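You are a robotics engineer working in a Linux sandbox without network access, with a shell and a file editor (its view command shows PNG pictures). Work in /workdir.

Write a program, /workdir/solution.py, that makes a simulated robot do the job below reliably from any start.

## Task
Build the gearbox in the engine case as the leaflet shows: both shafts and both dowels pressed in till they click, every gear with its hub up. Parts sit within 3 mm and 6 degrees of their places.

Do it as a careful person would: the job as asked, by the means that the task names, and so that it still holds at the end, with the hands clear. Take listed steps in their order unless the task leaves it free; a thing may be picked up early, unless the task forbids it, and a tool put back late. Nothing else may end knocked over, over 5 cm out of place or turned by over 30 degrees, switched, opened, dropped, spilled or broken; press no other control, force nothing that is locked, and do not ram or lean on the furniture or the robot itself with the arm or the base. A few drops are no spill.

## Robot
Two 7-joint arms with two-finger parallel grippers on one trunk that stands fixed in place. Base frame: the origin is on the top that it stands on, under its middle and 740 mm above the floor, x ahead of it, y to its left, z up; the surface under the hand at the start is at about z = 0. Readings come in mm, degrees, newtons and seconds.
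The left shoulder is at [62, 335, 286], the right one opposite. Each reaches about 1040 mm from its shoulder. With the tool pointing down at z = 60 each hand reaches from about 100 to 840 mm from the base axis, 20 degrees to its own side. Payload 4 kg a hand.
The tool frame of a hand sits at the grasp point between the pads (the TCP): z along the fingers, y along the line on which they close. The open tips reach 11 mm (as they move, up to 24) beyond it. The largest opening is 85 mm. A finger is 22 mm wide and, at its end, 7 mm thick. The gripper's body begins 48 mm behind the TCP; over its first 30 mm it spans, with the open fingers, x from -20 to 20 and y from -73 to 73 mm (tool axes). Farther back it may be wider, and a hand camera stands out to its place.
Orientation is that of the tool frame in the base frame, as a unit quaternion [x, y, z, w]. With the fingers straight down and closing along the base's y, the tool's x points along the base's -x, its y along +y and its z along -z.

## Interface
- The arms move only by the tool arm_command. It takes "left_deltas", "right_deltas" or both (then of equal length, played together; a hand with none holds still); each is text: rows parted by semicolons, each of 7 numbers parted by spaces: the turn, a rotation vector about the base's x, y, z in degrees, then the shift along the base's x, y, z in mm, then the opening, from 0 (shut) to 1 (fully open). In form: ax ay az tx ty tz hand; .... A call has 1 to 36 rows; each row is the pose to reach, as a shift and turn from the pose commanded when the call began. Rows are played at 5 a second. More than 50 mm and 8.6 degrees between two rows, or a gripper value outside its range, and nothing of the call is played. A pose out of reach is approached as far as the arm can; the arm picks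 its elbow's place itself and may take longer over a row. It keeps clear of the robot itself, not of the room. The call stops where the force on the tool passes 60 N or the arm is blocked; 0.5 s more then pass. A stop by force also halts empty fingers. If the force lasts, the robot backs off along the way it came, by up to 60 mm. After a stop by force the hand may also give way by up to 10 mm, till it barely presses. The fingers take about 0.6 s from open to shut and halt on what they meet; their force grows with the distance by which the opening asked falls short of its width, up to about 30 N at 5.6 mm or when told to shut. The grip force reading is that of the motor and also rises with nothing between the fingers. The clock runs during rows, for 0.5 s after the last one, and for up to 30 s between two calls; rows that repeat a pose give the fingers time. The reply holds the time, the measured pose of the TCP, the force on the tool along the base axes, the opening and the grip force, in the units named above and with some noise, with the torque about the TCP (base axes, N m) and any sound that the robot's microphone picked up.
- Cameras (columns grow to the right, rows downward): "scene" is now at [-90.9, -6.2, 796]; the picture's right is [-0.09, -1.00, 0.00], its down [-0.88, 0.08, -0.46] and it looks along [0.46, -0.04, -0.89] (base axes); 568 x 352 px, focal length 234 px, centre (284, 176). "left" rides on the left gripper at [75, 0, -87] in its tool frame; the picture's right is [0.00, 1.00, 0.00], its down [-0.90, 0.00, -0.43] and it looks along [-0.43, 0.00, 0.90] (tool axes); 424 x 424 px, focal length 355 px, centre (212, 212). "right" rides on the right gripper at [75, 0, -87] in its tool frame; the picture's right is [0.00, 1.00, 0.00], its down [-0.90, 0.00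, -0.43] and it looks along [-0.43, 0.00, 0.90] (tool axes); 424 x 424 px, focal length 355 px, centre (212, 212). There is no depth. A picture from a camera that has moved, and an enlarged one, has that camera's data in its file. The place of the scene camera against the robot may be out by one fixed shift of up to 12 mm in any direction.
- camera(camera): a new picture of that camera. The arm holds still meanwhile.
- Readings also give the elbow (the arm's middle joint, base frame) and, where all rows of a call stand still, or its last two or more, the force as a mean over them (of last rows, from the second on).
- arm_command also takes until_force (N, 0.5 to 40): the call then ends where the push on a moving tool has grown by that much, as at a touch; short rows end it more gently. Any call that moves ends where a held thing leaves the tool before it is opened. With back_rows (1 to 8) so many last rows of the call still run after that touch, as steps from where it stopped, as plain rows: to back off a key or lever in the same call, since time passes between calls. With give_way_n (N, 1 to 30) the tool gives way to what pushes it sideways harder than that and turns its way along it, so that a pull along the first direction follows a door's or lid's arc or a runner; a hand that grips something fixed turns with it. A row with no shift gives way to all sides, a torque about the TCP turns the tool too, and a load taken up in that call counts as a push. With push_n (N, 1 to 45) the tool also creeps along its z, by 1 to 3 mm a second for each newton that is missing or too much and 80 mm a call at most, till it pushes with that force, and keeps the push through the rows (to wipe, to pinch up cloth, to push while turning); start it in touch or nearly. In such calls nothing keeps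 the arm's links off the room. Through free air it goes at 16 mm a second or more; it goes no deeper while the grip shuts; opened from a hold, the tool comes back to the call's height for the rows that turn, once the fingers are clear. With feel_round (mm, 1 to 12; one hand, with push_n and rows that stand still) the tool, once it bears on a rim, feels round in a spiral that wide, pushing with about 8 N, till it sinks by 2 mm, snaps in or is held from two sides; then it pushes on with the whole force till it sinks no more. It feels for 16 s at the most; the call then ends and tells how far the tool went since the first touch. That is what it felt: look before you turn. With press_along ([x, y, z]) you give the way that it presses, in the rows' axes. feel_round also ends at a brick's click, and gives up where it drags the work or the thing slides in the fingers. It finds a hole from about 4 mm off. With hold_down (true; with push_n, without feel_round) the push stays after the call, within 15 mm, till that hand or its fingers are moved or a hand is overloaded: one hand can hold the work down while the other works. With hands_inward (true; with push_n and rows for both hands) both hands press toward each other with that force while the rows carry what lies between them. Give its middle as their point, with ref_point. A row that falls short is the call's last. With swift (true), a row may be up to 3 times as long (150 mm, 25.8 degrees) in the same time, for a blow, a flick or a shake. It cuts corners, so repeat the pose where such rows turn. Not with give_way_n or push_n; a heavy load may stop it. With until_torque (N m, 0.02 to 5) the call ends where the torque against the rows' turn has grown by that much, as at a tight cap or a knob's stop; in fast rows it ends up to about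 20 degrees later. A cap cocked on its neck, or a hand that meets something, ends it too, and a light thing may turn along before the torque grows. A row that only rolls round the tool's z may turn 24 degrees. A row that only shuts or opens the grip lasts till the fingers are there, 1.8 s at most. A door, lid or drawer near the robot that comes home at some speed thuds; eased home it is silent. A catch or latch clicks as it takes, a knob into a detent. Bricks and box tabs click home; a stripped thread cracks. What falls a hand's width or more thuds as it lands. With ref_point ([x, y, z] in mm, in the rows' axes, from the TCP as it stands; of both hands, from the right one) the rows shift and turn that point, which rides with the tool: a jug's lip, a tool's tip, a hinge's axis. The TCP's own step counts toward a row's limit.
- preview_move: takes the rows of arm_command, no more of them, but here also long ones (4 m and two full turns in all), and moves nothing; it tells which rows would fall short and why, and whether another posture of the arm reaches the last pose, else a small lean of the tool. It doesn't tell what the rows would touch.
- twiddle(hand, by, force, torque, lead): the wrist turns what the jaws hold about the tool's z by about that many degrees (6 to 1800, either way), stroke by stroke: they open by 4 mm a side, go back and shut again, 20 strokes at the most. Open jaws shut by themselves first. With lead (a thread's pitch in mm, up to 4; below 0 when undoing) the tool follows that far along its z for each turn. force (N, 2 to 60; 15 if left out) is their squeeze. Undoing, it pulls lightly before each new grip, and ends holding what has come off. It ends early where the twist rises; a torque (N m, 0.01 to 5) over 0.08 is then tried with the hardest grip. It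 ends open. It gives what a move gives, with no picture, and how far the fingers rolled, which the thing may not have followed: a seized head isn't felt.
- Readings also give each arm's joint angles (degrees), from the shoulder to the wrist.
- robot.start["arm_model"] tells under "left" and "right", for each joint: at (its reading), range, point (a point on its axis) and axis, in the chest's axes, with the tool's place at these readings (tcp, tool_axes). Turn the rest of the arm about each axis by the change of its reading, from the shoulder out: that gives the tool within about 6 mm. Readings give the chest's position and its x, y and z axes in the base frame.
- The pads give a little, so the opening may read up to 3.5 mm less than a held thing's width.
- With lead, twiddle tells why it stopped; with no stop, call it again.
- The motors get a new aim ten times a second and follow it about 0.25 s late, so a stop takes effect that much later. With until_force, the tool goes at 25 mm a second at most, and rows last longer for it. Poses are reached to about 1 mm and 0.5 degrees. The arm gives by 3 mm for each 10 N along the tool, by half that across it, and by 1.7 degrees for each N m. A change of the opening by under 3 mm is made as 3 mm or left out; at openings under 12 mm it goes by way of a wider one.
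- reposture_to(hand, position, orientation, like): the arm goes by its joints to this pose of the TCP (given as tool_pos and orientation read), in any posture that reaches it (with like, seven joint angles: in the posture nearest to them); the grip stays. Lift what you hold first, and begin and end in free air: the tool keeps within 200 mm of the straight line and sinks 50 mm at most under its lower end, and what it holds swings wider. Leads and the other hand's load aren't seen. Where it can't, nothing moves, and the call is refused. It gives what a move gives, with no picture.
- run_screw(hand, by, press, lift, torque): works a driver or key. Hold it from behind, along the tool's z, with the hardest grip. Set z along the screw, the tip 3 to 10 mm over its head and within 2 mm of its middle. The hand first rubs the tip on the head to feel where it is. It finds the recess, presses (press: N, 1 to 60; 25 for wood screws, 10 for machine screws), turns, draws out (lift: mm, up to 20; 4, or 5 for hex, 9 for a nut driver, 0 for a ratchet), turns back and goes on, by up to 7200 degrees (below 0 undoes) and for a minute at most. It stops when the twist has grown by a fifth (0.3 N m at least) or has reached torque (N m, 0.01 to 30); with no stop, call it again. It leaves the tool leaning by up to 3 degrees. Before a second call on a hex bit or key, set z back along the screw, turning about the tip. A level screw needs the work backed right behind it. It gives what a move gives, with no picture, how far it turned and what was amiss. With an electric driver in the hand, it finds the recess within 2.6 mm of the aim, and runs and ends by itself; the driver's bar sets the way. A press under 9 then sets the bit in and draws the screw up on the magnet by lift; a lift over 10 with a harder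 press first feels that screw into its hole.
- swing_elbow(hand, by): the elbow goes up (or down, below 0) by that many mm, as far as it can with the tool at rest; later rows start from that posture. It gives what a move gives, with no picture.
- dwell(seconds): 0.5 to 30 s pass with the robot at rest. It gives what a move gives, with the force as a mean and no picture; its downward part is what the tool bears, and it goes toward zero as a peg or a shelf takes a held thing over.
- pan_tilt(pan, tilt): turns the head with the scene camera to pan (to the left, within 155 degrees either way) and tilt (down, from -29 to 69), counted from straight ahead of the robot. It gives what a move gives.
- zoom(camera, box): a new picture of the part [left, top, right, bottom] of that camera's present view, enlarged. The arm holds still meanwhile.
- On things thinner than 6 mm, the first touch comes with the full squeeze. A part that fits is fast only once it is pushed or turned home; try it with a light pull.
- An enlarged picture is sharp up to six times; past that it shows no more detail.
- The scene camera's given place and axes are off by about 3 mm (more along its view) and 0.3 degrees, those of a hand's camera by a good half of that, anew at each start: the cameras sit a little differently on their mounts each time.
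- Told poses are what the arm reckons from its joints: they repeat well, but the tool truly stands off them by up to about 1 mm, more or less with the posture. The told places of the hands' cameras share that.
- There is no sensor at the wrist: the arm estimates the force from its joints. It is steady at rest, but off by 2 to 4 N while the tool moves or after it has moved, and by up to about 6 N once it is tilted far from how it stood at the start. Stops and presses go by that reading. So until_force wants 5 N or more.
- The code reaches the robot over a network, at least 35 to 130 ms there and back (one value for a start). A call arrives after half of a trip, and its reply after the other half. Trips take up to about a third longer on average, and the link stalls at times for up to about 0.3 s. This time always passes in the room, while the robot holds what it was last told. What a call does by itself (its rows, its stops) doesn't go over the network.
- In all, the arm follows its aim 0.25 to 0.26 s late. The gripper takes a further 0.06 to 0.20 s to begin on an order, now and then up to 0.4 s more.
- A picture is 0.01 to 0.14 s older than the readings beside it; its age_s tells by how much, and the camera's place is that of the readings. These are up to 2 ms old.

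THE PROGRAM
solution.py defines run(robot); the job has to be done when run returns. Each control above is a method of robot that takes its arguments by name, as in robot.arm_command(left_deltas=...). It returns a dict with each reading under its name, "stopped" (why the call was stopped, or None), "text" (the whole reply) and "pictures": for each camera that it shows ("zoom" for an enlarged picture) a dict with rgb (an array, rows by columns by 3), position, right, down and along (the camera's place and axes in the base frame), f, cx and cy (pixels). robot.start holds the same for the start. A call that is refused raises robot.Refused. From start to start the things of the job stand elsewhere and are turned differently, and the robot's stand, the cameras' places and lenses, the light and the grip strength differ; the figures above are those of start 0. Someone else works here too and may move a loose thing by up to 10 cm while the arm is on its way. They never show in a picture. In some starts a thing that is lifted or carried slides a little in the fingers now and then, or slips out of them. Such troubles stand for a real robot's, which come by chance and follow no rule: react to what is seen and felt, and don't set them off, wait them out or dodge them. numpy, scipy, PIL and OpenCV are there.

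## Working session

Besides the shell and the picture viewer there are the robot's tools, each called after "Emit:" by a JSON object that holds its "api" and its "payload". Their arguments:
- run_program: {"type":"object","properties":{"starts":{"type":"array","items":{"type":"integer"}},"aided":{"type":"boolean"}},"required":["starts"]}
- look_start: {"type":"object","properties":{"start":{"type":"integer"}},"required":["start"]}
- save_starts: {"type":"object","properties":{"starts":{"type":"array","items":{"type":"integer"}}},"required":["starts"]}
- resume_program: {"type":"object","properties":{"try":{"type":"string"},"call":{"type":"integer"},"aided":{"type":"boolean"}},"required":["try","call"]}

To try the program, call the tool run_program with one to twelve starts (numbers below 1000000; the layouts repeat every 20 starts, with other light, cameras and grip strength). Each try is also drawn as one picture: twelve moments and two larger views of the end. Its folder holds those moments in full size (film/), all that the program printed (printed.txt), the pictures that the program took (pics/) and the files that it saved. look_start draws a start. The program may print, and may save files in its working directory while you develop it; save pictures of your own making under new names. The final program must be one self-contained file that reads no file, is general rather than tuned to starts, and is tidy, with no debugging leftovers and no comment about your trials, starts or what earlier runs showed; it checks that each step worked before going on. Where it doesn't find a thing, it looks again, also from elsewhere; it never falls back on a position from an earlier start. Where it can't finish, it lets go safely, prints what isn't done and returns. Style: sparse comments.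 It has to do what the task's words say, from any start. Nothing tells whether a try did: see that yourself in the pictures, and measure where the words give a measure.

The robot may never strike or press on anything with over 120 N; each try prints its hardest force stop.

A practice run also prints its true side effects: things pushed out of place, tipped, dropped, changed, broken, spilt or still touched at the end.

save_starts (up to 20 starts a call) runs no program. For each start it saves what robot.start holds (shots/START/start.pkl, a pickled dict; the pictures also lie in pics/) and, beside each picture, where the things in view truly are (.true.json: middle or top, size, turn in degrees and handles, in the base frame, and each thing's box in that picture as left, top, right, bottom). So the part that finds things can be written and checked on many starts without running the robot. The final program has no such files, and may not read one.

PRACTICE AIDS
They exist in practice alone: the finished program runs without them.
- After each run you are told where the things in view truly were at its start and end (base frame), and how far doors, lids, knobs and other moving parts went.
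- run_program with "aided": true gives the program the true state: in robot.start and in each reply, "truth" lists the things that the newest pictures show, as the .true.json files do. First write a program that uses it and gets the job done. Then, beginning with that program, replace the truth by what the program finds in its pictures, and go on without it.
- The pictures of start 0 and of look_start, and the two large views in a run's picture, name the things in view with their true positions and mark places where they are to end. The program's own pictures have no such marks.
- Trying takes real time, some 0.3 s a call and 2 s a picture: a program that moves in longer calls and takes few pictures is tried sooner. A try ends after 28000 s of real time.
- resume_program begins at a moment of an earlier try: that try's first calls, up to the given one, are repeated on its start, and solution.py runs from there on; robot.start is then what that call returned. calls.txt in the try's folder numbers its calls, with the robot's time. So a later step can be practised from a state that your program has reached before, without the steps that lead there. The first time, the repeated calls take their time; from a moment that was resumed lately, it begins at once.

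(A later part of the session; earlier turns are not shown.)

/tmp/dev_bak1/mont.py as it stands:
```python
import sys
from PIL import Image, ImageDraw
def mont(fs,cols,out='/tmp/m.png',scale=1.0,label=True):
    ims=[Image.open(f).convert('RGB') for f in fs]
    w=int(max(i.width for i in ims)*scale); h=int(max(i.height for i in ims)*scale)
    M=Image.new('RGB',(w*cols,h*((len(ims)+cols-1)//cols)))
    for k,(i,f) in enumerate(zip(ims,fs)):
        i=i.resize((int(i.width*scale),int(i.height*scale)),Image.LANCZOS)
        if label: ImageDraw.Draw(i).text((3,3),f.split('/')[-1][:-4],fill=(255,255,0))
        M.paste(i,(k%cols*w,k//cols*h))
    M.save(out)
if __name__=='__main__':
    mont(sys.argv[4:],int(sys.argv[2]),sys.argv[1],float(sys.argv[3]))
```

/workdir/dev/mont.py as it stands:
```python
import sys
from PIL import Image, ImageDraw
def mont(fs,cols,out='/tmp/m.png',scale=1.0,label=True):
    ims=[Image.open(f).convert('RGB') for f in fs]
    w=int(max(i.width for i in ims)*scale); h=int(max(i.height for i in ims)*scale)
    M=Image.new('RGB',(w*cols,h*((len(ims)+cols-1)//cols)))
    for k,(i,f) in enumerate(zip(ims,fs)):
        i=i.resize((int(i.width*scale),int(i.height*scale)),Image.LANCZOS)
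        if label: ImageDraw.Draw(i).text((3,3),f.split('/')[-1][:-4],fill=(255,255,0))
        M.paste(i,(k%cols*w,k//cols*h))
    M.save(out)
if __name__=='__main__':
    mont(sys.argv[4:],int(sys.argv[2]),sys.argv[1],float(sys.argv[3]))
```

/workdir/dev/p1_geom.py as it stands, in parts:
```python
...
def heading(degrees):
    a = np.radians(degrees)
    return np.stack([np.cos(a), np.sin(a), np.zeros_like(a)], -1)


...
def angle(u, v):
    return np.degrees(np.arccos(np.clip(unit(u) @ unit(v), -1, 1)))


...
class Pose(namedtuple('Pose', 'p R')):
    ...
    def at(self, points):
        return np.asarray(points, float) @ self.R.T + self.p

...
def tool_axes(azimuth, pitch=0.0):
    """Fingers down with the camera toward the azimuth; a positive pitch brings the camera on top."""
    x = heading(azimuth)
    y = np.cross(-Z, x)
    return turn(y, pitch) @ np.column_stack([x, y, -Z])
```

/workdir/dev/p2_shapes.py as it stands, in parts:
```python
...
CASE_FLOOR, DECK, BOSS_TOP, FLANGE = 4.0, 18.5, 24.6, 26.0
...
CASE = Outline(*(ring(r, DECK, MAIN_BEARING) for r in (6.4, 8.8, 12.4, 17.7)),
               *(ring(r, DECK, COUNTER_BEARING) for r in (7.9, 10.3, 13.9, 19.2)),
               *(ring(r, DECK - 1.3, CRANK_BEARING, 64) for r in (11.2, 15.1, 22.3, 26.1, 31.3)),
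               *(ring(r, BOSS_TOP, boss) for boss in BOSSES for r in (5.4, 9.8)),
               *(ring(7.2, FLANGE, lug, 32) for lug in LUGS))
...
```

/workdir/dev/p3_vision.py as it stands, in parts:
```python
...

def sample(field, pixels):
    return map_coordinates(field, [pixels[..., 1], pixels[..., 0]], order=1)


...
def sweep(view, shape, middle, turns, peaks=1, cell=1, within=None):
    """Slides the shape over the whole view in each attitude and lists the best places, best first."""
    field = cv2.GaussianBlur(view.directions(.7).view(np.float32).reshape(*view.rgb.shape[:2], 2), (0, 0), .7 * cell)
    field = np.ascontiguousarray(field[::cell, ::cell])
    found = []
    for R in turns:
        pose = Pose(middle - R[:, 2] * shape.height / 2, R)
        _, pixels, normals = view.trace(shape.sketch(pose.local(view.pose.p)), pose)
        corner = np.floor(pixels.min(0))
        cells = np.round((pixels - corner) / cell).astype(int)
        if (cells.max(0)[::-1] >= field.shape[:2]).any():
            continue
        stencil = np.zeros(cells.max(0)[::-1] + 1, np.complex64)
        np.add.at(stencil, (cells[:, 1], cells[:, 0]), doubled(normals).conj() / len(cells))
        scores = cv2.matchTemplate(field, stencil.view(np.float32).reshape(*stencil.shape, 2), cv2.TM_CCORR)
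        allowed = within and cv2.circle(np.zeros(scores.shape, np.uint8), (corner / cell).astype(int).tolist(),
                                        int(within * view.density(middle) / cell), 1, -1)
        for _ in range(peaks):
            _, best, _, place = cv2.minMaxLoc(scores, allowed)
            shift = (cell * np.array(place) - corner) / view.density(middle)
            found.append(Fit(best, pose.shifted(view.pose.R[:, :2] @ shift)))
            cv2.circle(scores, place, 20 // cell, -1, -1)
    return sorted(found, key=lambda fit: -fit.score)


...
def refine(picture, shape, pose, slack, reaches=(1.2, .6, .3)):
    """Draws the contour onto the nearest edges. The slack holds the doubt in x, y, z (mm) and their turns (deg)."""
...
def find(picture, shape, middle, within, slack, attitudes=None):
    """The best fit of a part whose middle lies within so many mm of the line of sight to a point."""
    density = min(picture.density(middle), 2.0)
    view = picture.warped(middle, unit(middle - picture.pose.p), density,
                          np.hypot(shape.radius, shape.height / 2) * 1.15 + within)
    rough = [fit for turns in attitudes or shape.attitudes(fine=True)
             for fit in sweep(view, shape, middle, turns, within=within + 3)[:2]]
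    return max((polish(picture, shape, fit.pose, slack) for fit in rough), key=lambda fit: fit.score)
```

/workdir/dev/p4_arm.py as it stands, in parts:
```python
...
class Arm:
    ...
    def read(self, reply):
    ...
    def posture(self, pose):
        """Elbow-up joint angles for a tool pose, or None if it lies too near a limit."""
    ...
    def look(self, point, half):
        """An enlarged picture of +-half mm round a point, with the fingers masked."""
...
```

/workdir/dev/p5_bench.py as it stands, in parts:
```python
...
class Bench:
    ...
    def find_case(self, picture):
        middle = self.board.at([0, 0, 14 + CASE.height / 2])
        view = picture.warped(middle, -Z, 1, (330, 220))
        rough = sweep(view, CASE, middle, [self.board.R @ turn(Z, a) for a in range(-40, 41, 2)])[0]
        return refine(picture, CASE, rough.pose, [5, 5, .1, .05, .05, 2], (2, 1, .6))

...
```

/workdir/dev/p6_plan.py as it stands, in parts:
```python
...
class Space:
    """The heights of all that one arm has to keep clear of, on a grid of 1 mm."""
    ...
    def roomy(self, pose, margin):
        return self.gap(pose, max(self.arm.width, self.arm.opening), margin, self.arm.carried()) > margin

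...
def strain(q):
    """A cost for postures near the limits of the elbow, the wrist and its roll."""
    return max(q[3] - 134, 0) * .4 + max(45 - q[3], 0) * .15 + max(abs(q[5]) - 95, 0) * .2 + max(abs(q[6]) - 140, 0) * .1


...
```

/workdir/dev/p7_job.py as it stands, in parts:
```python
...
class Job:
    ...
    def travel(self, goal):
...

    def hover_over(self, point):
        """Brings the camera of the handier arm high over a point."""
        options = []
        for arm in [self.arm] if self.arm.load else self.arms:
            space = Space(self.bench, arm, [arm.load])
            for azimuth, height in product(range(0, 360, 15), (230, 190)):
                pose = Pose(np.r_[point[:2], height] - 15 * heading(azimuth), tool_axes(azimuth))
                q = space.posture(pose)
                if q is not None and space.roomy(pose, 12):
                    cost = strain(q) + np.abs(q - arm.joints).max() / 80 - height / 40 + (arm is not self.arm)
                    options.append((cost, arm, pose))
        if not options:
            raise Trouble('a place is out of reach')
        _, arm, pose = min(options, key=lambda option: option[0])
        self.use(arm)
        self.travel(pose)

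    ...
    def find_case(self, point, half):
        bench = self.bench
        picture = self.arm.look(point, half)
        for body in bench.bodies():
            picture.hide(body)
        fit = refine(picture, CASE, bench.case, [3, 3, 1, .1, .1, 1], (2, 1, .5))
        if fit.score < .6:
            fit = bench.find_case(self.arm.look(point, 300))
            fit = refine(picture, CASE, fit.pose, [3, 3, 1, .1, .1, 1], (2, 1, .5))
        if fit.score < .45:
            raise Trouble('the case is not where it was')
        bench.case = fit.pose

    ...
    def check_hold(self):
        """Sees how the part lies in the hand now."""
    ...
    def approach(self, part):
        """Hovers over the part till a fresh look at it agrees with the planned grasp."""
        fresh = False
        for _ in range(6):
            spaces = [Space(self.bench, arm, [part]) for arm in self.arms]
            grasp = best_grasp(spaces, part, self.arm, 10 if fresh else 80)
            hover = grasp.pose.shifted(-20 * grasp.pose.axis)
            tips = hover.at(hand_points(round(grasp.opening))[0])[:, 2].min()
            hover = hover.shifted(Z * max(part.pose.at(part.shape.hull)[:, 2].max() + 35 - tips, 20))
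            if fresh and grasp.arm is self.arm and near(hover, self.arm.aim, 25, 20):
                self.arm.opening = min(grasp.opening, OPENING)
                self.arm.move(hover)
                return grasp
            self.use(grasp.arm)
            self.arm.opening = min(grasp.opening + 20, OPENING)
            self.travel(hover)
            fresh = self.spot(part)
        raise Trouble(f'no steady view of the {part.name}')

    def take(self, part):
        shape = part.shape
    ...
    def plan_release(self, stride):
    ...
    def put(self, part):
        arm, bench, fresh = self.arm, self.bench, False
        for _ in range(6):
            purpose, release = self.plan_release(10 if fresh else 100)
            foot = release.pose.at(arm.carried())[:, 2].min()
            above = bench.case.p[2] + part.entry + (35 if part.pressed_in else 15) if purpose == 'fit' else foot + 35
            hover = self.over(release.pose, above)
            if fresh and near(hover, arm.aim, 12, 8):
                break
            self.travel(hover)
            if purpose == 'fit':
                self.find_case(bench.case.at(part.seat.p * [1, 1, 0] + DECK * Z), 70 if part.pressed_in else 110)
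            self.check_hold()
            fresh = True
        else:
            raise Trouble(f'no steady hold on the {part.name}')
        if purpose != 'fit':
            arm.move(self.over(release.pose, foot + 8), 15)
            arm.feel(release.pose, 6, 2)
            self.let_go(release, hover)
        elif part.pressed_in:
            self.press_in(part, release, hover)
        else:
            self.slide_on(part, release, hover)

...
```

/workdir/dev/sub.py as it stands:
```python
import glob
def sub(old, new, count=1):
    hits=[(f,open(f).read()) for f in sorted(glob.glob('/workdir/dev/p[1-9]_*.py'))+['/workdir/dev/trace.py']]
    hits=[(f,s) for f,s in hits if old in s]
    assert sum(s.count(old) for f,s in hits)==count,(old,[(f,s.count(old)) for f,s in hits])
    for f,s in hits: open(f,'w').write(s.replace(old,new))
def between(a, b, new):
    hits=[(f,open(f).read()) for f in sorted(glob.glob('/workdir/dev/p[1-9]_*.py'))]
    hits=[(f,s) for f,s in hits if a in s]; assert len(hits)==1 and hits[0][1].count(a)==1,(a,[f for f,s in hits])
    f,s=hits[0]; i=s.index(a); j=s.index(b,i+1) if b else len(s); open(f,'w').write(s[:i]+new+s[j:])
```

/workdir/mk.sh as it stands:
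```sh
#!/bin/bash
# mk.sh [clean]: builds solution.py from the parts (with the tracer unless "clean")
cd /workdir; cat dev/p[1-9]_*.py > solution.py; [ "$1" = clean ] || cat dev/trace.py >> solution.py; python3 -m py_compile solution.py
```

```bash
cd /workdir; cat > lg.sh <<'EOF'
#!/bin/bash
# lg.sh RUNGLOB FROM TO : log lines for calls FROM..TO without the bookkeeping lines
cat /workdir/runs/$1*/log.txt | awk -v a=$2 -v b=$3 '$1+0>=a && $1+0<=b' | grep -v -E "> (travel|plan_release|approach|find_case|check_hold|spot|take|put|park|hover_over|seated)|^ *(File|return|r = f|~|\^|raise|self\.|During|Trace)" | sed -E 's/ +/ /g; s/\(right hand\)|\(left hand\)//; s/until_force/uf/; s/stopped in row/row/' | cut -c1-${4:-200}
EOF
chmod +x lg.sh; ./lg.sh 015 24 80; cd runs/015_start0; python3 ../../dev/mont.py /tmp/m.png 4 0.9 $(ls o*.jpg | tail -n +8 | head -8)
```

```text
 24 49.1 . arm r [ 439.3 -229.8 184.3] az75 t0.1 F [-0.2 3. 1.4] w 50.0 
 25 49.1 ~ find 0.79 [ 439.8 -229.1 72.3] moved [0.5 0.5 1.3] tilt 0.2
 25 49.1 ~ refine 0.80 [ 439.7 -229.6 71. ] moved [-0. 0.1 0. ] tilt 0.0
 25 49.1 = True TRUE [440.0, -230.0, 71.0] t0 err [-0.3 0.4 0. ]
 26 52.0 . arm r [ 439.2 -229.4 184.6] az75 t0.1 F [-0.2 3.1 1.4] w 30.5 
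 26 52.0 = grasp 2.1 right [ 439.7 -229.6 84.5] w 16 open 30
 27 53.9 . arm r [ 439.4 -228.9 104.3] az75 t0.1 F [1.7 0.7 1.3] w 30.0 
 28 53.9 ~ polish 0.80 [ 439.9 -229.2 71. ] moved [0.2 0.4 0. ] tilt 0.1
 29 55.7 . arm r {'uf': 8} [ 439.5 -229.6 84.4] az75 t0.1 F [0.1 1.2 1.3] w 30.0 
 30 57.1 . arm r [ 439.6 -229.7 84.2] az75 t0.2 F [0.2 1.1 2. ] w 16.7 
 31 58.8 . arm r [ 439.9 -229.4 124.4] az75 t0.1 F [ 1.7 2.7 -2.7] w 16.7 
 31 58.8 = fit 0.3 [324.8 -61.9 88.2] open 29
 32 61.3 . arm r [324.6 -61.6 135.9] az135 t0.6 F [ 0.6 1.2 -2. ] w 16.7 
 33 61.3 ~ refine 0.87 [325. -61.5 27.3] moved [ 0.6 -0. 0.3] tilt 0.2
 34 61.3 ~ polish 0.84 [ 0.6 0. 12.6] moved [-0. 0. -0.6] tilt 179.8
 34 61.3 = None TRUE [325.0, -62.0, 122.0] t0 err [-0.9 0.9 1.4]
 34 61.3 = fit 1.0 [325.3 -62. 87.9] open 29
 35 62.9 . arm r [325.7 -62.2 135.8] az120 t0.1 F [ 0.9 2.9 -2.1] w 16.7 
 36 62.9 ~ refine 0.89 [324.5 -61.5 27.7] moved [-0.5 -0. 0.4] tilt 0.2
 37 62.9 ~ polish 0.86 [ 0.6 0. 12.6] moved [0. 0. 0.] tilt 179.8
 37 62.9 = None TRUE [326.0, -62.0, 123.0] t0 err [-0.5 0.3 0.2]
 37 62.9 = fit 0.9 [324.8 -62. 88.3] open 29
 37 62.9 > press_in black main shaft
 38 64.5 . arm r [324.7 -61.9 104.3] az120 t0.1 F [ 0.6 2.3 -1.5] w 16.7 
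 39 67.7 . arm r {'uf': 8} [324.5 -61.6 89.4] az120 t0.1 F [2.1 2.8 1.3] w 16.7 ['row 13 : FORCE']
 40 69.9 . arm r {'uf': 30} [324.5 -61.3 86.9] az120 t0.1 F [-2. -1.3 20. ] w 16.7 ['heard: snap']
 41 70.7 . arm r [324.7 -61.3 86.1] az120 t0.3 F [1.3 4.5 0. ] w 16.7 
 42 72.0 . arm r [324.8 -62. 87.1] az120 t0.1 F [0.4 1.9 2.2] w 29.2 
 43 74.0 . arm r [324.7 -62.1 191.4] az120 t0.1 F [ 0.9 2.3 -0.1] w 29.2 
 43 74.0 > install silver countershaft
 44 77.8 . rep r [ 433.2 -291.1 186.1] az30 t10.0 F [0.5 2.6 0.8] w 29.2 
 45 79.1 . arm r [ 433.2 -291. 186.2] az30 t10.0 F [0.6 2.7 0.5] w 51.3 
 46 79.1 ~ find 0.76 [ 440.7 -288.9 75.9] moved [2.2 0.3 4.8] tilt 0.4
 46 79.1 ~ refine 0.72 [ 439.8 -289.5 71. ] moved [0.1 0. 0. ] tilt 0.0
 46 79.1 = True TRUE [440.0, -290.0, 71.0] t0 err [-0.2 0.5 0. ]
 47 82.0 . arm r [ 440. -289.5 185.4] az45 t0.1 F [-0.1 1.4 -1.2] w 30.0 
 47 82.0 = grasp 3.5 right [ 439.8 -289.5 84.5] w 16 open 30
 48 84.0 . arm r [ 439.7 -289.4 104.3] az45 t0.1 F [1. 1.2 1.9] w 30.0 
 49 84.0 ~ polish 0.79 [ 439.9 -289.1 71. ] moved [0.2 0.4 0. ] tilt 0.1
 50 85.8 . arm r {'uf': 8} [ 440.3 -289.4 84. ] az45 t0.1 F [0.3 0.4 0.8] w 30.0 
 51 87.1 . arm r [ 440.1 -289.4 84.2] az45 t0.1 F [-0.1 0. 1.2] w 16.7 
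 52 88.9 . arm r [ 439.6 -289.1 125. ] az45 t0.1 F [ 1.8 1.8 -1.4] w 16.7 
 52 88.9 = fit 1.9 [ 324.6 -103.3 88.9] open 29
 53 90.2 . arm r [ 440.1 -289.1 180.6] az45 t0.1 F [ 0.8 1. -1.3] w 16.7 
 54 92.5 . rep r [ 324.4 -103.4 180.4] az60 t0.1 F [ 2. 0.5 -0.4] w 16.7 
 55 93.7 . arm r [ 323.8 -103.3 136.5] az60 t0.1 F [1.8 1. 0. ] w 16.7 
 56 93.7 ~ refine 0.85 [324.3 -61.5 27.6] moved [-0.2 0.1 -0.1] tilt 0.2
 57 93.7 ~ polish 0.59 [ 0.1 0. 14. ] moved [0. 0. 0.8] tilt 180.0
 57 93.7 = None TRUE [324.0, -104.0, 123.0] t0 err [-0.1 0.8 -0.5]
 57 93.7 = fit 2.4 [ 324.1 -103.3 89.6] open 29
 57 93.7 > press_in silver countershaft
 58 95.4 . arm r [ 323.9 -103.5 106.3] az60 t0.1 F [1.2 1.8 0.3] w 16.7 
 59 98.6 . arm r {'uf': 8} [ 324.4 -102.7 89.3] az60 t0.1 F [1.4 2.7 4.5] w 16.7 
 60 100.6 . arm r {'uf': 30} [ 324.3 -102.3 86. ] az60 t0.4 F [ 0.8 -0.3 19.4] w 16.7 ['heard: snap']
 61 101.4 . arm r [ 324.3 -102.3 86. ] az60 t0.5 F [4.2 2.6 0.9] w 16.7 
 62 102.5 . arm r [ 323.8 -103.5 86.1] az60 t0.3 F [1.9 2.1 1.4] w 29.2 
 63 104.5 . arm r [ 323.9 -103.1 192.2] az60 t0.0 F [0.9 2. 0.6] w 29.2 
 63 104.5 > install largest silver gear
 64 108.5 . rep r [ 289.9 -440.1 229.8] az-25 t0.3 F [2.4 1.7 0.2] w 29.2 
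 65 109.5 . arm r [ 290.1 -439.9 229.7] az-25 t0.3 F [2.3 1.9 0. ] w 29.2 
 66 112.0 . rep l [210.1 295.6 82.1] az-13 t26.1 F [ 2. -1.2 0.4] w 85.3 
 67 113.0 . arm l [209.9 295.5 82.1] az-13 t26.1 F [ 2.1 -1.5 0.4] w 85.3 
 68 113.0 ~ find 0.80 [200.5 300.3 13.3] moved [ 1.5 0.1 -2.3] tilt 14.7
 68 113.0 = True TRUE [201.0, 300.0, 15.0] t15 err [-0.5 0.3 -1.7]
 69 114.9 . arm l [211.5 295.5 79.4] az-14 t26.0 F [ 1.8 -1.4 0.7] w 75.3 
 69 114.9 = grasp 13.0 left [203.2 298.6 28.8] w 61 open 75
 70 116.3 . arm l [211.3 295.6 47. ] az-14 t26.0 F [ 0.7 -0.7 0.1] w 75.3 
 71 116.3 ~ polish 0.73 [199.7 300.8 13.3] moved [-0.8 0.5 -0. ] tilt 14.8
 72 118.2 . arm l {'uf': 8} [202.4 299.2 28.7] az-14 t26.0 F [ 2.6 -2.3 0.8] w 75.3 
 73 120.1 . arm l [202.3 299.2 28.9] az-14 t26.0 F [ 2.6 -2. 0.9] w 59.9 
 74 121.9 . arm l [202.6 299.2 68.8] az-14 t26.0 F [ 2. -1.1 -2.6] w 59.9 
 74 121.9 = fit 4.4 [326. -96.7 111.4] open 72
 75 123.6 . arm l [202.4 299.6 179.8] az-14 t26.0 F [ 1.7 -1.8 -1.1] w 59.9 
 76 127.9 . rep l [325.7 -96.4 179.8] az75 t39.9 F [-0.5 -0.2 -3.8] w 59.9 
 77 128.9 . arm l [325.9 -96.3 167.8] az75 t39.9 F [ 0.8 -0.7 -2. ] w 59.9 
 78 128.9 ~ refine 0.44 [326.1 -62.4 27.6] moved [ 1.8 -0.9 0. ] tilt 0.2
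 79 128.9 ~ refine 0.05 [ 385.4 -218.4 27. ] moved [ 0.7 -0.6 0. ] tilt 0.2
 79 128.9 ~ refine 0.06 [ 385.5 -218.6 27.2] moved [ 0.1 -0.2 0.2] tilt 0.2
 79 128.9 TROUBLE the case is not where it was
 79 128.9 > recover 
 79 128.9 > survey 
 80 135.2 . rep l [289.9 440.1 229.9] az25 t0.2 F [-0.7 -0.6 -2.4] w 59.9 
```

View /tmp/m.png

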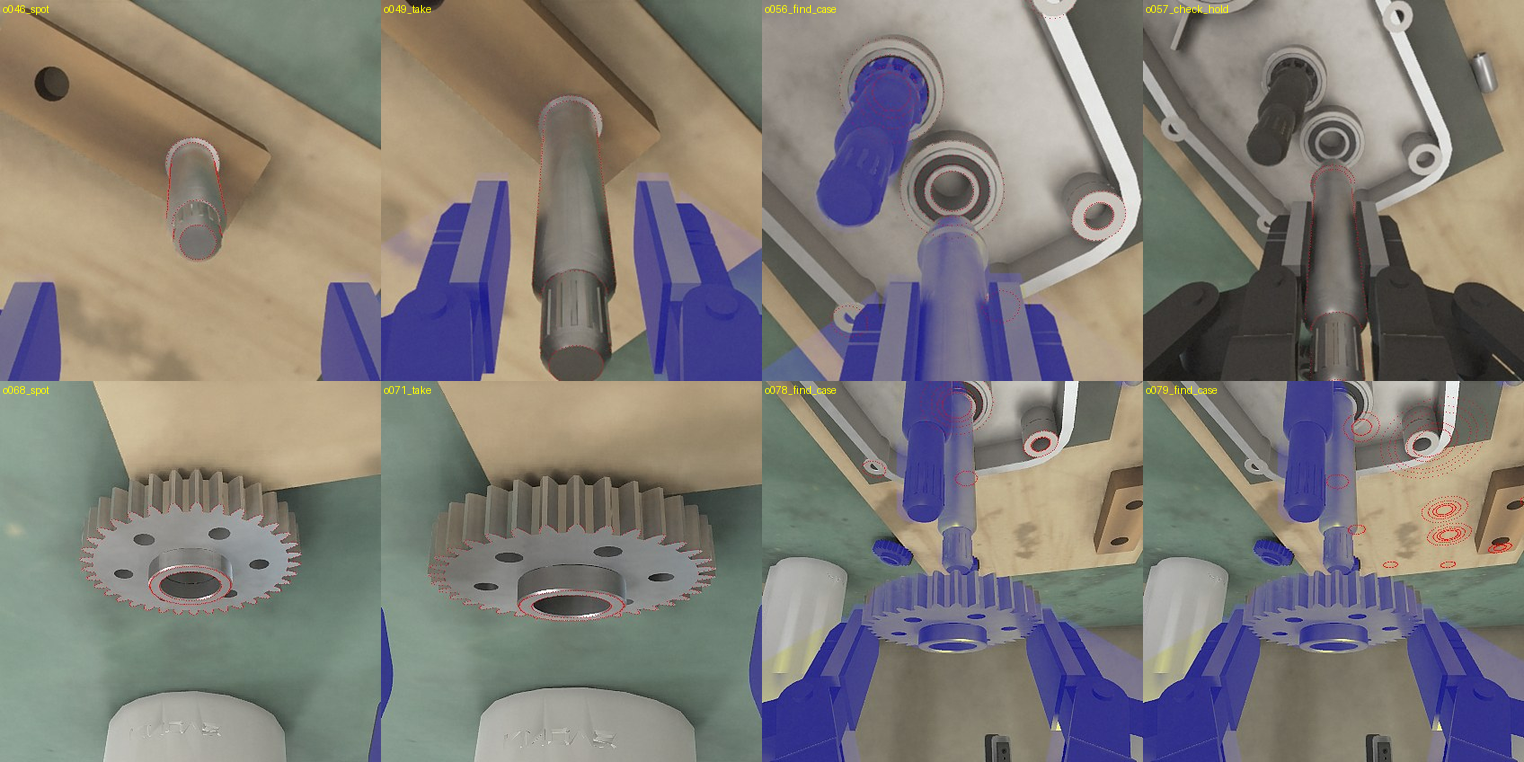

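```bash
cd /workdir; python3 - <<'EOF'
exec(open('/workdir/dev/sub.py').read())
between('''    def hover_over(self, point):''','''        if not options:''','''    def hover_over(self, point, facing=None):
        """Brings the camera of the handier arm high over a point, if need be with the tool's y facing a given way."""
        options = []
        for arm in [self.arm] if self.arm.load else self.arms:
            space = Space(self.bench, arm, [arm.load])
            for azimuth, height in product(range(0, 360, 15), (230, 190)):
                pose = Pose(np.r_[point[:2], height] - 15 * heading(azimuth), tool_axes(azimuth))
                q = space.posture(pose)
                if q is not None and space.roomy(pose, 12):
                    way = np.abs(q - arm.joints).max() / 80 if facing is None else angle(pose.R[:, 1], facing) / 5
                    options.append((strain(q) + way - height / 40 + (arm is not self.arm), arm, pose))
''')
sub('''            self.travel(hover)
            if purpose == 'fit':
                self.find_case(bench.case.at(part.seat.p * [1, 1, 0] + DECK * Z), 70 if part.pressed_in else 110)
            self.check_hold()
''','''            seat = bench.case.at(part.seat.p * [1, 1, 0] + DECK * Z)
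            slanted = angle(hover.axis, -Z) > 23
            if purpose == 'fit' and slanted:
                self.hover_over(seat, hover.R[:, 1])
                self.find_case(seat, 130)
            self.travel(hover)
            if purpose == 'fit' and not slanted:
                self.find_case(seat, 70 if part.pressed_in else 120)
            self.check_hold()
''')
sub("self.plan_release(10 if fresh else 100)","self.plan_release(4 if fresh else 100)")
sub("self.arm, 10 if fresh else 80)","self.arm, 8 if fresh else 80)")
sub('''            fit = bench.find_case(self.arm.look(point, 300))
            fit = refine(picture, CASE, fit.pose, [3, 3, 1, .1, .1, 1], (2, 1, .5))
        if fit.score < .45:''','''            elsewhere = bench.find_case(self.arm.look(point, 300)).pose
            fit = max(fit, refine(picture, CASE, elsewhere, [3, 3, 1, .1, .1, 1], (2, 1, .5)), key=score_of)
        if fit.score < .4:''')
sub("key=lambda fit: fit.score)","key=score_of)",2)
sub('''def sample(field, pixels):''','''def score_of(fit):
    return fit.score


def sample(field, pixels):''')
sub("sorted(found, key=lambda fit: -fit.score)","sorted(found, key=score_of, reverse=True)")
EOF
./mk.sh
```

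```text
(no output)
```

Emit:
{"api": "run_program", "payload": {"starts": [0], "aided": true}}

```text
start 0: the program ran to its end; ended at 323 s after 216 calls; force stops 0; side effects: none; picture: runs/016_start0/film.png
truly, at the start (base frame, mm): largest silver gear middle [201.0, 300.0, 15.0], turned 144.0 degrees; small black gear middle [457.0, -138.0, 20.0], turned -168.0 degrees; large silver gear middle [341.0, 234.0, 20.0], turned -17.0 degrees; middle black gear middle [275.0, -330.0, 20.0], turned -90.0 degrees; small silver gear middle [441.0, 57.0, 20.0], turned 95.0 degrees; large black gear middle [200.0, -289.0, 14.0], turned -86.0 degrees; smallest silver gear middle [233.0, 156.0, 20.0], turned 115.0 degrees; bronze bush middle [297.0, -425.0, 6.0], turned 160.0 degrees; black main shaft middle [440.0, -230.0, 71.0], turned -90.0 degrees; silver countershaft middle [440.0, -290.0, 71.0], turned -90.0 degrees; hollow dowel middle [500.0, 59.0, 5.0], turned 135.0 degrees; hollow dowel middle [420.0, -115.0, 17.0], turned -4.0 degrees; left engine case middle [321.0, -40.0, 27.0], turned -90.0 degrees; gearbox parts board middle [350.0, -40.0, 15.0], turned -90.0 degrees; gearbox leaflet middle [625.0, -40.0, 133.0], turned -90.0 degrees
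truly, at the end (base frame, mm): largest silver gear middle [325.0, -103.0, 44.0], turned -144.0 degrees; small black gear middle [325.0, -62.0, 60.0], turned -166.0 degrees; large silver gear middle [325.0, -103.0, 60.0], turned -32.0 degrees; middle black gear middle [325.0, -62.0, 76.0], turned -15.0 degrees; small silver gear middle [325.0, -103.0, 76.0], turned 39.0 degrees; large black gear middle [200.0, -289.0, 14.0], turned -86.0 degrees; smallest silver gear middle [325.0, -103.0, 92.0], turned 116.0 degrees; bronze bush middle [297.0, -425.0, 6.0], turned 160.0 degrees; black main shaft middle [325.0, -62.0, 75.0], turned -76.0 degrees; silver countershaft middle [325.0, -103.0, 75.0], turned -29.0 degrees; hollow dowel middle [500.0, 59.0, 5.0], turned 135.0 degrees; hollow dowel middle [420.0, -115.0, 17.0], turned -4.0 degrees; orange shop t-shirt middle [408.0, 533.0, 44.0], its own corners (two of the hem, then the upper outer ends) [[400.0, 627.0, 3.0], [426.0, 523.0, 2.0], [279.0, 614.0, 12.0], [467.0, 602.0, 1.0]], the middle of its top edge [376.0, 423.0, 5.0], 12% lying open; left engine case middle [321.0, -40.0, 27.0], turned -90.0 degrees
ise SystemError('too many troubles')
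                                           ^^^^^^^^^^^^^^^^^^^^^^^^^^^^^^^^^^^^^^
SystemError: too many troubles

fitted 8, 216 calls, sim 323 s, real 176 s ['199:no way to take the large black gear', '208:no way to take the large black gear', '216:no way to take the large black gear']
```

```bash
cd /workdir; ./lg.sh 016 62 200 170 | grep -v " rep "
```

```text
 63 111.9 . arm r [ 290. -440.5 229.7] az-25 t0.2 F [ 1.4 3.3 -0.5] w 29.2 
 65 115.4 . arm l [209.9 294.6 82. ] az-13 t26.2 F [ 2.2 -1.3 0.8] w 85.3 
 66 115.4 ~ find 0.80 [200.5 300.2 13.4] moved [ 1.7 0.3 -2.2] tilt 14.8
 66 115.4 = True TRUE [201.0, 300.0, 15.0] t15 err [-0.5 0.2 -1.6]
 67 117.3 . arm l [211.1 294.7 79.9] az-14 t25.8 F [ 1.9 -2.3 0.3] w 75.3 
 67 117.3 = grasp 13.5 left [203.2 298.4 28.9] w 61 open 75
 68 118.7 . arm l [210.9 295.6 46.7] az-14 t25.8 F [ 1.7 -1.2 0.8] w 75.3 
 69 118.7 ~ polish 0.73 [199.7 300.6 13.4] moved [-0.9 0.4 -0. ] tilt 14.9
 70 120.6 . arm l {'uf': 8} [202.1 298.8 29. ] az-14 t25.8 F [ 2.3 -1.3 0. ] w 75.3 
 71 122.3 . arm l [202.1 298.6 29. ] az-14 t25.8 F [ 2.1 -1.8 0. ] w 59.9 
 72 124.0 . arm l [202.2 298.7 68.5] az-14 t25.8 F [ 1.6 -0.3 -2.2] w 59.9 
 72 124.0 = fit 4.4 [326.6 -96.6 110.7] open 72
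 73 125.2 . arm l [202.6 299. 79.9] az-14 t25.8 F [ 2.4 -0.5 -1.9] w 59.9 
 76 134.1 . arm l [ 320.7 -117.1 230.1] az75 t0.2 F [-0.8 -0.6 -0.8] w 59.9 
 77 134.1 ~ refine 0.83 [326. -62.3 26.7] moved [ 1.4 -1. -0.2] tilt 0.2
 80 140.6 . arm l [326.7 -96.8 167.2] az75 t39.8 F [ 0.8 -0.5 -3.5] w 59.9 
 81 140.6 ~ polish 0.59 [ 4.4 0.2 15. ] moved [ 0.2 0.2 -0.4] tilt 139.6
 81 140.6 = None TRUE [325.0, -100.0, 154.0] t0 err [ 0.3 -2.9 -1.1]
 81 140.6 = fit 6.6 [329.1 -98.4 124.5] open 72
 83 145.9 . arm l [ 318.8 -116.7 229.8] az60 t0.2 F [ 0. -1.3 -3.5] w 59.9 
 84 145.9 ~ refine 0.83 [326.3 -62.4 26.6] moved [ 0.3 -0. -0.1] tilt 0.2
 86 151.2 . arm l [328.9 -98.5 166.9] az60 t40.6 F [ 1.5 -1. -3.6] w 59.9 
 87 151.2 ~ polish 0.57 [ 4.7 0.3 14.6] moved [ 0.3 0. -0.4] tilt 139.4
 87 151.2 = None TRUE [326.0, -101.0, 153.0] t1 err [ 0.1 -2.8 -0.3]
 87 151.2 = fit 6.0 [329.1 -98.8 124.5] open 72
 87 151.2 > slide_on largest silver gear
 88 152.3 . arm l [329.2 -98.6 158.7] az60 t40.6 F [ 2.5 -0.1 -2.9] w 59.9 
 89 154.7 . arm l {'uf': 8} [ 328.4 -100. 124.3] az60 t40.7 F [ 0.8 -3.3 -1.4] w 59.9 
 90 156.3 . arm l [329.2 -98.9 124.2] az60 t40.7 F [ 1.3 0.5 -1.2] w 72.4 
 91 157.7 . arm l [329.2 -98.4 167. ] az60 t40.7 F [ 1.9 -0.5 -1. ] w 72.4 
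 92 157.7 ~ polish 0.46 [ 325.1 -104. 42.9] moved [-1.2 0. -0.8] tilt 0.2
 92 157.7 = True TRUE [325.0, -103.0, 44.0] t0 err [ 0.6 -2.3 66.1]
 92 157.7 > install large silver gear
 94 163.2 . arm l [339.4 234.2 80.6] az75 t0.2 F [ 0.1 -1.1 -0.7] w 85.3 
 95 163.2 ~ find 0.89 [342.2 232.9 18.2] moved [ 3.1 -1.1 -2. ] tilt 0.2
 95 163.2 ~ refine 0.85 [342.4 233.8 20. ] moved [-0. -0. -0.] tilt 0.0
 95 163.2 = True TRUE [341.0, 234.0, 20.0] t0 err [ 1.4 -0.2 -0. ]
 96 165.4 . arm l [342.3 234. 80.5] az75 t0.2 F [-0.3 -0.9 0.8] w 66.4 
 96 165.4 = grasp 4.2 left [342.4 233.8 33.9] w 52 open 66
 97 166.6 . arm l [342.3 234. 53.6] az75 t0.2 F [-0.3 -0.8 -0.2] w 66.4 
 98 166.6 ~ polish 0.81 [342.4 233.6 20. ] moved [ 0.1 -0.2 -0. ] tilt 0.0
 99 168.6 . arm l {'uf': 8} [342.3 233.9 33.3] az75 t0.0 F [ 0.2 -1.1 -0.5] w 66.4 
100 169.9 . arm l [342.2 234. 33.4] az75 t0.0 F [ 0.4 -1.1 -0.4] w 52.1 
101 171.7 . arm l [342.9 233.4 73.5] az75 t0.2 F [-0.1 -0.3 -1.6] w 52.1 
101 171.7 = fit 2.4 [ 326.5 -103.8 86.1] open 64
102 173.5 . arm l [341.9 233.2 170.4] az75 t0.2 F [ 1. -0.1 -1.3] w 52.1 
104 176.9 . arm l [ 326.3 -103.8 166.2] az60 t0.1 F [ 0.8 -1.2 -0.9] w 52.1 
105 176.9 ~ refine 0.83 [326. -62.6 27.8] moved [-0.4 -0.2 1.2] tilt 0.2
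106 176.9 ~ polish 0.70 [-1.3 -0.1 14.6] moved [-1. -0.1 1.2] tilt 179.8
106 176.9 = None TRUE [325.0, -103.0, 153.0] t0 err [ 0.6 -1.9 -1.4]
106 176.9 = fit 4.9 [ 326.7 -103.1 87.3] open 64
106 176.9 > slide_on large silver gear
107 178.3 . arm l [ 326.4 -103.1 160.2] az60 t0.1 F [ 0.3 -0.5 -0.6] w 52.1 
108 182.7 . arm l {'uf': 8} [ 326.1 -103.5 87.7] az60 t0.3 F [-0.9 -0.5 -1.2] w 52.1 
109 183.9 . arm l [ 327.4 -103.6 87.4] az60 t0.3 F [-0.2 0.1 0.2] w 64.5 
110 185.7 . arm l [ 326.9 -103.2 168.5] az60 t0.3 F [-0.3 0.3 -0.8] w 64.5 
111 185.7 ~ polish 0.55 [ 325. -104.3 58.5] moved [-1. -0.1 -2.3] tilt 0.6
111 185.7 = True TRUE [325.0, -103.0, 60.0] t0 err [ 0.4 -1.7 13.1]
111 185.7 > install small black gear
113 190.2 . arm l [ 454.7 -137.2 85.7] az60 t0.3 F [ 0.7 -0.4 -0.2] w 64.5 
114 190.2 ~ find 0.89 [ 457.5 -138.9 19. ] moved [ 2.2 -1.1 -1.2] tilt 0.2
114 190.2 ~ refine 0.87 [ 457.7 -138.5 20. ] moved [-0. -0. -0.] tilt 0.0
114 190.2 = True TRUE [457.0, -138.0, 20.0] t0 err [ 0.7 -0.5 -0. ]
115 192.5 . arm l [ 458.1 -138.5 85.3] az60 t0.3 F [-0.4 -1.5 0.5] w 43.2 
115 192.5 = grasp 5.1 left [ 457.7 -138.5 37.1] w 29 open 43
116 193.7 . arm l [ 457.7 -138.5 57.1] az60 t0.3 F [ 0.8 -0.4 0.2] w 43.2 
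117 193.7 ~ polish 0.76 [ 457.7 -138.7 20. ] moved [-0.1 -0.2 -0. ] tilt 0.0
118 195.7 . arm l {'uf': 8} [ 457.5 -138.4 37. ] az60 t0.3 F [-0.3 0. 0.2] w 43.2 
119 197.1 . arm l [ 457.5 -138.4 37.2] az60 t0.3 F [-0.4 0. 0.2] w 28.9 
120 198.7 . arm l [ 457.9 -138.6 77.1] az60 t0.3 F [-0.4 -0.8 -0.8] w 28.9 
120 198.7 = fit 2.5 [326.1 -62.5 95.1] open 41
121 200.3 . arm l [ 457.7 -138.7 180.3] az60 t0.3 F [-0.5 -0.1 0.2] w 28.9 
123 203.6 . arm l [326.1 -62.5 171.2] az60 t0.3 F [ 1. -0.6 0. ] w 28.9 
124 203.6 ~ refine 0.85 [325.8 -62.4 27.9] moved [-0.1 0.2 0.2] tilt 0.2
125 203.6 ~ polish 0.55 [-0.5 -0.1 17.5] moved [-0.3 -0.1 0.3] tilt 179.5
125 203.6 = None TRUE [326.0, -62.0, 154.0] t0 err [-0.2 -0.8 -0.3]
125 203.6 = fit 9.7 [326.1 -61.8 87.5] open 41
126 205.2 . arm l [326. -61.9 171.7] az75 t0.4 F [-0.5 0.1 0.5] w 28.9 
127 205.2 ~ refine 0.86 [326. -62.5 27.8] moved [ 0.2 -0.1 -0.1] tilt 0.2
128 205.2 ~ polish 0.55 [-0.5 -0.1 17.5] moved [-0.1 0. 0. ] tilt 179.7
128 205.2 = None TRUE [325.0, -61.0, 154.0] t1 err [ 0.8 -1.5 0.2]
128 205.2 = fit 5.3 [326.5 -61.9 95.1] open 41
129 206.7 . arm l [326.5 -61.8 171.2] az60 t0.3 F [-0.6 -1.2 -0.8] w 28.9 
130 206.7 ~ refine 0.85 [325.9 -62.2 27.9] moved [-0.1 0.3 0.1] tilt 0.2
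131 206.7 ~ polish 0.55 [-0.6 -0.1 17.6] moved [-0. 0. 0.1] tilt 179.6
131 206.7 ~ polish 0.55 [-0.6 -0.1 17.6] moved [-0.1 0. -0.1] tilt 179.6
131 206.7 = None TRUE [326.0, -61.0, 154.0] t1 err [ 0.1 -1.3 -0.4]
131 206.7 = fit 5.0 [326.4 -61.6 95.2] open 41
131 206.7 > slide_on small black gear
132 208.2 . arm l [325.7 -61.1 163.2] az60 t0.3 F [-0.6 0.3 -0.7] w 28.9 
133 212.4 . arm l {'uf': 8} [325.6 -62.4 95.5] az60 t0.4 F [ 0.3 -3.7 1.1] w 28.9 
134 213.6 . arm l [325.8 -61.5 95.7] az60 t0.4 F [ 0. -1. -0.5] w 40.8 
135 215.2 . arm l [326. -61.5 171.5] az60 t0.4 F [ 0.3 0.8 -0.3] w 40.8 
136 215.2 ~ polish 0.50 [325.6 -62.7 60.2] moved [-0.3 -0.6 -0.7] tilt 0.8
136 215.2 = True TRUE [325.0, -62.0, 60.0] t0 err [ 0.3 -1. 17.9]
136 215.2 > install small silver gear
139 223.3 . arm l [438.9 57. 82.6] az0 t0.1 F [-0.9 -0.3 -0.6] w 79.7 
140 223.3 ~ find 0.90 [441.3 56.5 18.5] moved [ 2.3 -0.5 -1.8] tilt 0.2
140 223.3 ~ refine 0.89 [442. 56.6 20. ] moved [-0.1 0. -0. ] tilt 0.0
140 223.3 = True TRUE [441.0, 57.0, 20.0] t0 err [ 1. -0.4 -0. ]
141 225.9 . arm l [442.1 56.6 82.1] az0 t0.1 F [-1.5 0. 0.2] w 58.9 
141 225.9 = grasp 3.1 left [442. 56.6 35.2] w 45 open 59
142 227.1 . arm l [441.5 57. 54.9] az0 t0.1 F [-0.6 0.3 0.5] w 58.9 
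143 227.1 ~ polish 0.88 [441.7 56.7 20. ] moved [-0.3 0.2 -0. ] tilt 0.0
144 229.0 . arm l {'uf': 8} [441.5 56.5 35.3] az0 t0.1 F [-0.7 0.3 0.8] w 58.9 
145 230.7 . arm l [441.4 56.5 35.3] az0 t0.1 F [-0.8 0.1 0.9] w 44.8 
146 232.5 . arm l [441.6 56.8 74.8] az0 t0.1 F [-1. 0.2 -2.2] w 44.8 
146 232.5 = fit 1.7 [ 325.9 -103.6 92.3] open 57
147 234.2 . arm l [441.6 56.9 170.4] az0 t0.1 F [ 0. -0.3 -1.7] w 44.8 
149 237.2 . arm l [ 325.4 -103.9 169.5] az-45 t0.1 F [ 0.5 -1.5 -1.7] w 44.8 
150 237.2 ~ refine 0.74 [325.7 -63.1 27.8] moved [-0.2 -0.8 -0.1] tilt 0.1
151 237.2 ~ polish 0.78 [-0.5 -0. 16.2] moved [-0.8 -0. 0.8] tilt 179.8
151 237.2 = None TRUE [325.0, -103.0, 154.0] t0 err [ 0.1 -0.5 -0.7]
151 237.2 = fit 4.2 [ 326.3 -105.1 93.1] open 57
151 237.2 > slide_on small silver gear
152 238.5 . arm l [ 326.8 -105.2 161.9] az-45 t0.1 F [ 0. 0.2 -1.4] w 44.8 
153 241.2 . arm l {'uf': 8} [ 326.3 -104.6 132.7] az-45 t0.1 F [-0.6 -0.5 -1.3] w 44.3 ['row 10 : FORCE']
154 242.4 . arm l [ 326.3 -104.6 132.7] az-45 t0.1 F [-0.1 -1.2 -1. ] w 56.7 
155 243.5 . arm l [ 326. -105.3 169.4] az-45 t0.1 F [-0.8 0. 0.3] w 56.7 
156 243.5 ~ polish 0.64 [ 325.1 -103.9 74.6] moved [-0.9 0.8 -2.3] tilt 0.4
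156 243.5 = True TRUE [325.0, -103.0, 76.0] t0 err [ 1. -1.2 40.5]
156 243.5 > install middle black gear
159 250.4 . arm l [290. 440. 229.9] az25 t0.1 F [-0.4 -0.3 -0.4] w 56.7 
160 252.6 . arm r [ 278.4 -330.7 85.1] az0 t10.3 F [2.6 2.5 2.3] w 69.9 
161 252.6 ~ find 0.78 [ 273.9 -329.7 18.5] moved [-0.3 1. -1.5] tilt 0.2
161 252.6 ~ refine 0.75 [ 275. -329.6 20. ] moved [ 0.1 0. -0. ] tilt 0.0
161 252.6 = True TRUE [275.0, -330.0, 20.0] t0 err [-0. 0.4 -0. ]
162 254.6 . arm r [ 279.6 -329.6 85.3] az-0 t10.2 F [1.3 2.4 1.2] w 50.0 
162 254.6 = grasp 7.6 right [ 276. -329.6 38. ] w 36 open 50
163 255.8 . arm r [ 279.5 -329.8 57.4] az-0 t10.2 F [1.5 0.4 2.3] w 50.0 
164 255.8 ~ polish 0.75 [ 274.8 -329.4 20. ] moved [-0.2 0.2 -0. ] tilt 0.0
165 257.7 . arm r {'uf': 8} [ 276.2 -329.4 37.3] az-0 t10.2 F [1.5 2.6 0.4] w 50.0 
166 259.1 . arm r [ 276.1 -329.5 37.3] az-0 t10.2 F [1.7 2.7 0.2] w 35.9 
167 260.9 . arm r [ 275.8 -329.8 77.7] az-0 t10.1 F [ 1.4 2.3 -1.1] w 35.9 
167 260.9 = fit 2.1 [326.1 -61.7 94.1] open 48
168 262.6 . arm r [ 275.7 -329.7 179.8] az-0 t10.1 F [ 1.5 1.7 -1.1] w 35.9 
170 267.0 . arm r [326.2 -61.7 170.3] az75 t10.1 F [2.2 1.8 1. ] w 35.9 
171 267.0 ~ refine 0.79 [324.6 -61.2 27.2] moved [-1.2 1.9 -0.6] tilt 0.1
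172 267.0 ~ polish 0.66 [ 0.9 -0. 18.7] moved [-0.9 -0. 1.4] tilt 169.9
172 267.0 = None TRUE [326.0, -63.0, 153.0] t0 err [-0.4 -1. -1.3]
172 267.0 = fit 4.6 [325.2 -58.8 94.8] open 48
172 267.0 > slide_on middle black gear
173 268.4 . arm r [325. -59. 163.7] az75 t10.1 F [ 0.7 0.8 -1.1] w 35.9 
174 272.6 . arm r {'uf': 8} [324.7 -60.2 94.5] az75 t10.3 F [ 1.6 -1.9 1.7] w 35.9 
175 273.8 . arm r [324.8 -59.1 94.5] az75 t10.3 F [1.6 0.5 1. ] w 48.3 
176 275.4 . arm r [324.8 -58.6 172.1] az75 t10.3 F [ 1. 2.3 -0.3] w 48.3 
177 275.4 ~ polish 0.56 [324.3 -61.6 75.6] moved [-0.3 -0.5 -0.7] tilt 0.4
177 275.4 = True TRUE [325.0, -62.0, 76.0] t0 err [-0.9 -0.6 -0.1]
177 275.4 > install smallest silver gear
178 279.0 . arm r [230.3 155.8 83.7] az90 t0.4 F [1.5 0.5 0.8] w 72.4 
179 279.0 ~ find 0.90 [231.9 155.1 18.1] moved [ 0.8 -0.7 -2.1] tilt 0.3
179 279.0 ~ refine 0.87 [231.9 156.1 20. ] moved [ 0. -0. -0.] tilt 0.0
179 279.0 = True TRUE [233.0, 156.0, 20.0] t0 err [-1.1 0.1 -0. ]
180 281.6 . arm r [231.7 155.8 83.7] az90 t0.3 F [1.1 1. 0.6] w 52.4 
180 281.6 = grasp 1.8 right [231.9 156.1 36.2] w 38 open 52
181 282.7 . arm r [231.7 156. 55.9] az90 t0.3 F [0.6 1.6 1.2] w 52.4 
182 282.7 ~ polish 0.86 [232.3 156. 20. ] moved [ 0.4 -0.1 -0. ] tilt 0.0
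183 284.7 . arm r {'uf': 8} [231.6 155.8 35.8] az90 t0.3 F [1.4 1.7 2.1] w 52.4 
184 286.1 . arm r [231.7 155.8 36.1] az90 t0.3 F [0.9 1.7 1.9] w 36.7 
185 287.8 . arm r [231.9 155.9 76.3] az90 t0.3 F [ 0.1 2.3 -2.8] w 36.7 
185 287.8 = fit 0.4 [ 324.6 -103. 108.4] open 49
186 289.4 . arm r [232. 155.9 150.5] az90 t0.2 F [ 1.3 0.7 -1.5] w 36.7 
188 292.8 . arm r [ 324.8 -102.9 169.5] az90 t0.3 F [ 0. 3. -0.8] w 36.7 
189 292.8 ~ refine 0.72 [324.9 -61.3 27.1] moved [ 0.4 -0.1 -0.1] tilt 0.1
190 292.8 ~ polish 0.71 [-0.3 0. 17.4] moved [-0.5 0. 1.3] tilt 179.9
190 292.8 = None TRUE [325.0, -103.0, 153.0] t0 err [-0.2 -0.3 -0.9]
190 292.8 = fit 3.0 [ 324.8 -102.6 109.6] open 49
190 292.8 > slide_on smallest silver gear
191 294.1 . arm r [ 324.8 -102.7 162.8] az90 t0.3 F [0.8 1.4 0. ] w 36.7 
192 297.5 . arm r {'uf': 8} [ 325. -102.9 109.1] az90 t0.3 F [ 0.6 -0.1 0.7] w 36.7 
193 298.9 . arm r [ 325.1 -102.8 109.2] az90 t0.3 F [ 0.7 -0.1 1.5] w 48.3 
194 300.5 . arm r [ 324.4 -102.9 170.5] az90 t0.3 F [ 0.3 3.2 -0.3] w 48.3 
195 300.5 ~ polish 0.69 [ 324.7 -102.8 90.9] moved [-0.1 -0. -1.3] tilt 0.3
195 300.5 = True TRUE [325.0, -103.0, 92.0] t0 err [ 0. -0.1 -0.3]
195 300.5 > install large black gear
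197 306.3 . arm r [ 218.4 -289.7 82.1] az1 t33.7 F [2.5 2.4 1.6] w 77.2 
198 306.3 ~ find 0.45 [ 201.5 -287.9 11.5] moved [ 2.1 1.9 -2.4] tilt 145.0
199 306.3 ~ find 0.69 [ 196. -288.6 11.2] moved [-8. -0.3 -4.8] tilt 17.6
199 306.3 ~ find 0.49 [ 140.1 -311.6 11. ] moved [-0.1 -5.7 -5. ] tilt 25.7
199 306.3 ~ find 0.65 [ 132.1 -292.4 12.7] moved [ 1.9 2. -3.3] tilt 147.6
199 306.3 ~ find 0.66 [ 242.6 -305.5 21.4] moved [ 0.1 -4.9 5.4] tilt 138.1
199 306.3 ~ find 0.52 [ 140.7 -329.5 10.7] moved [-1.8 6.5 -5.3] tilt 27.4
199 306.3 ~ find 0.57 [ 234.5 -280.2 12.7] moved [ 5.8 2.7 -3.3] tilt 139.5
199 306.3 ~ find 0.65 [ 231.6 -302.1 11.2] moved [ 8.4 -10. -4.8] tilt 138.7
199 306.3 ~ find 0.68 [ 193.3 -288.7 9.3] moved [ 0. -14.2 -6.7] tilt 17.2
199 306.3 ~ find 0.68 [ 193.3 -288.7 9.2] moved [ 0.8 20.3 -6.8] tilt 17.3
199 306.3 ~ find 0.69 [ 228.5 -267.2 8.8] moved [ 4.5 -9.7 -7.2] tilt 137.7
199 306.3 ~ find 0.78 [ 227.5 -315.7 7.9] moved [ 5. 11. -8.1] tilt 137.9
199 306.3 = False TRUE [200.0, -289.0, 14.0] t18 err [ 35.9 -24.3 2.4]
199 306.3 TROUBLE no way to take the large black gear
199 306.3 > recover 
200 313.1 . arm r [ 218.4 -289.7 82. ] az1 t33.7 F [2.4 2.5 1.7] w 85.3 
200 313.1 > survey 
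```

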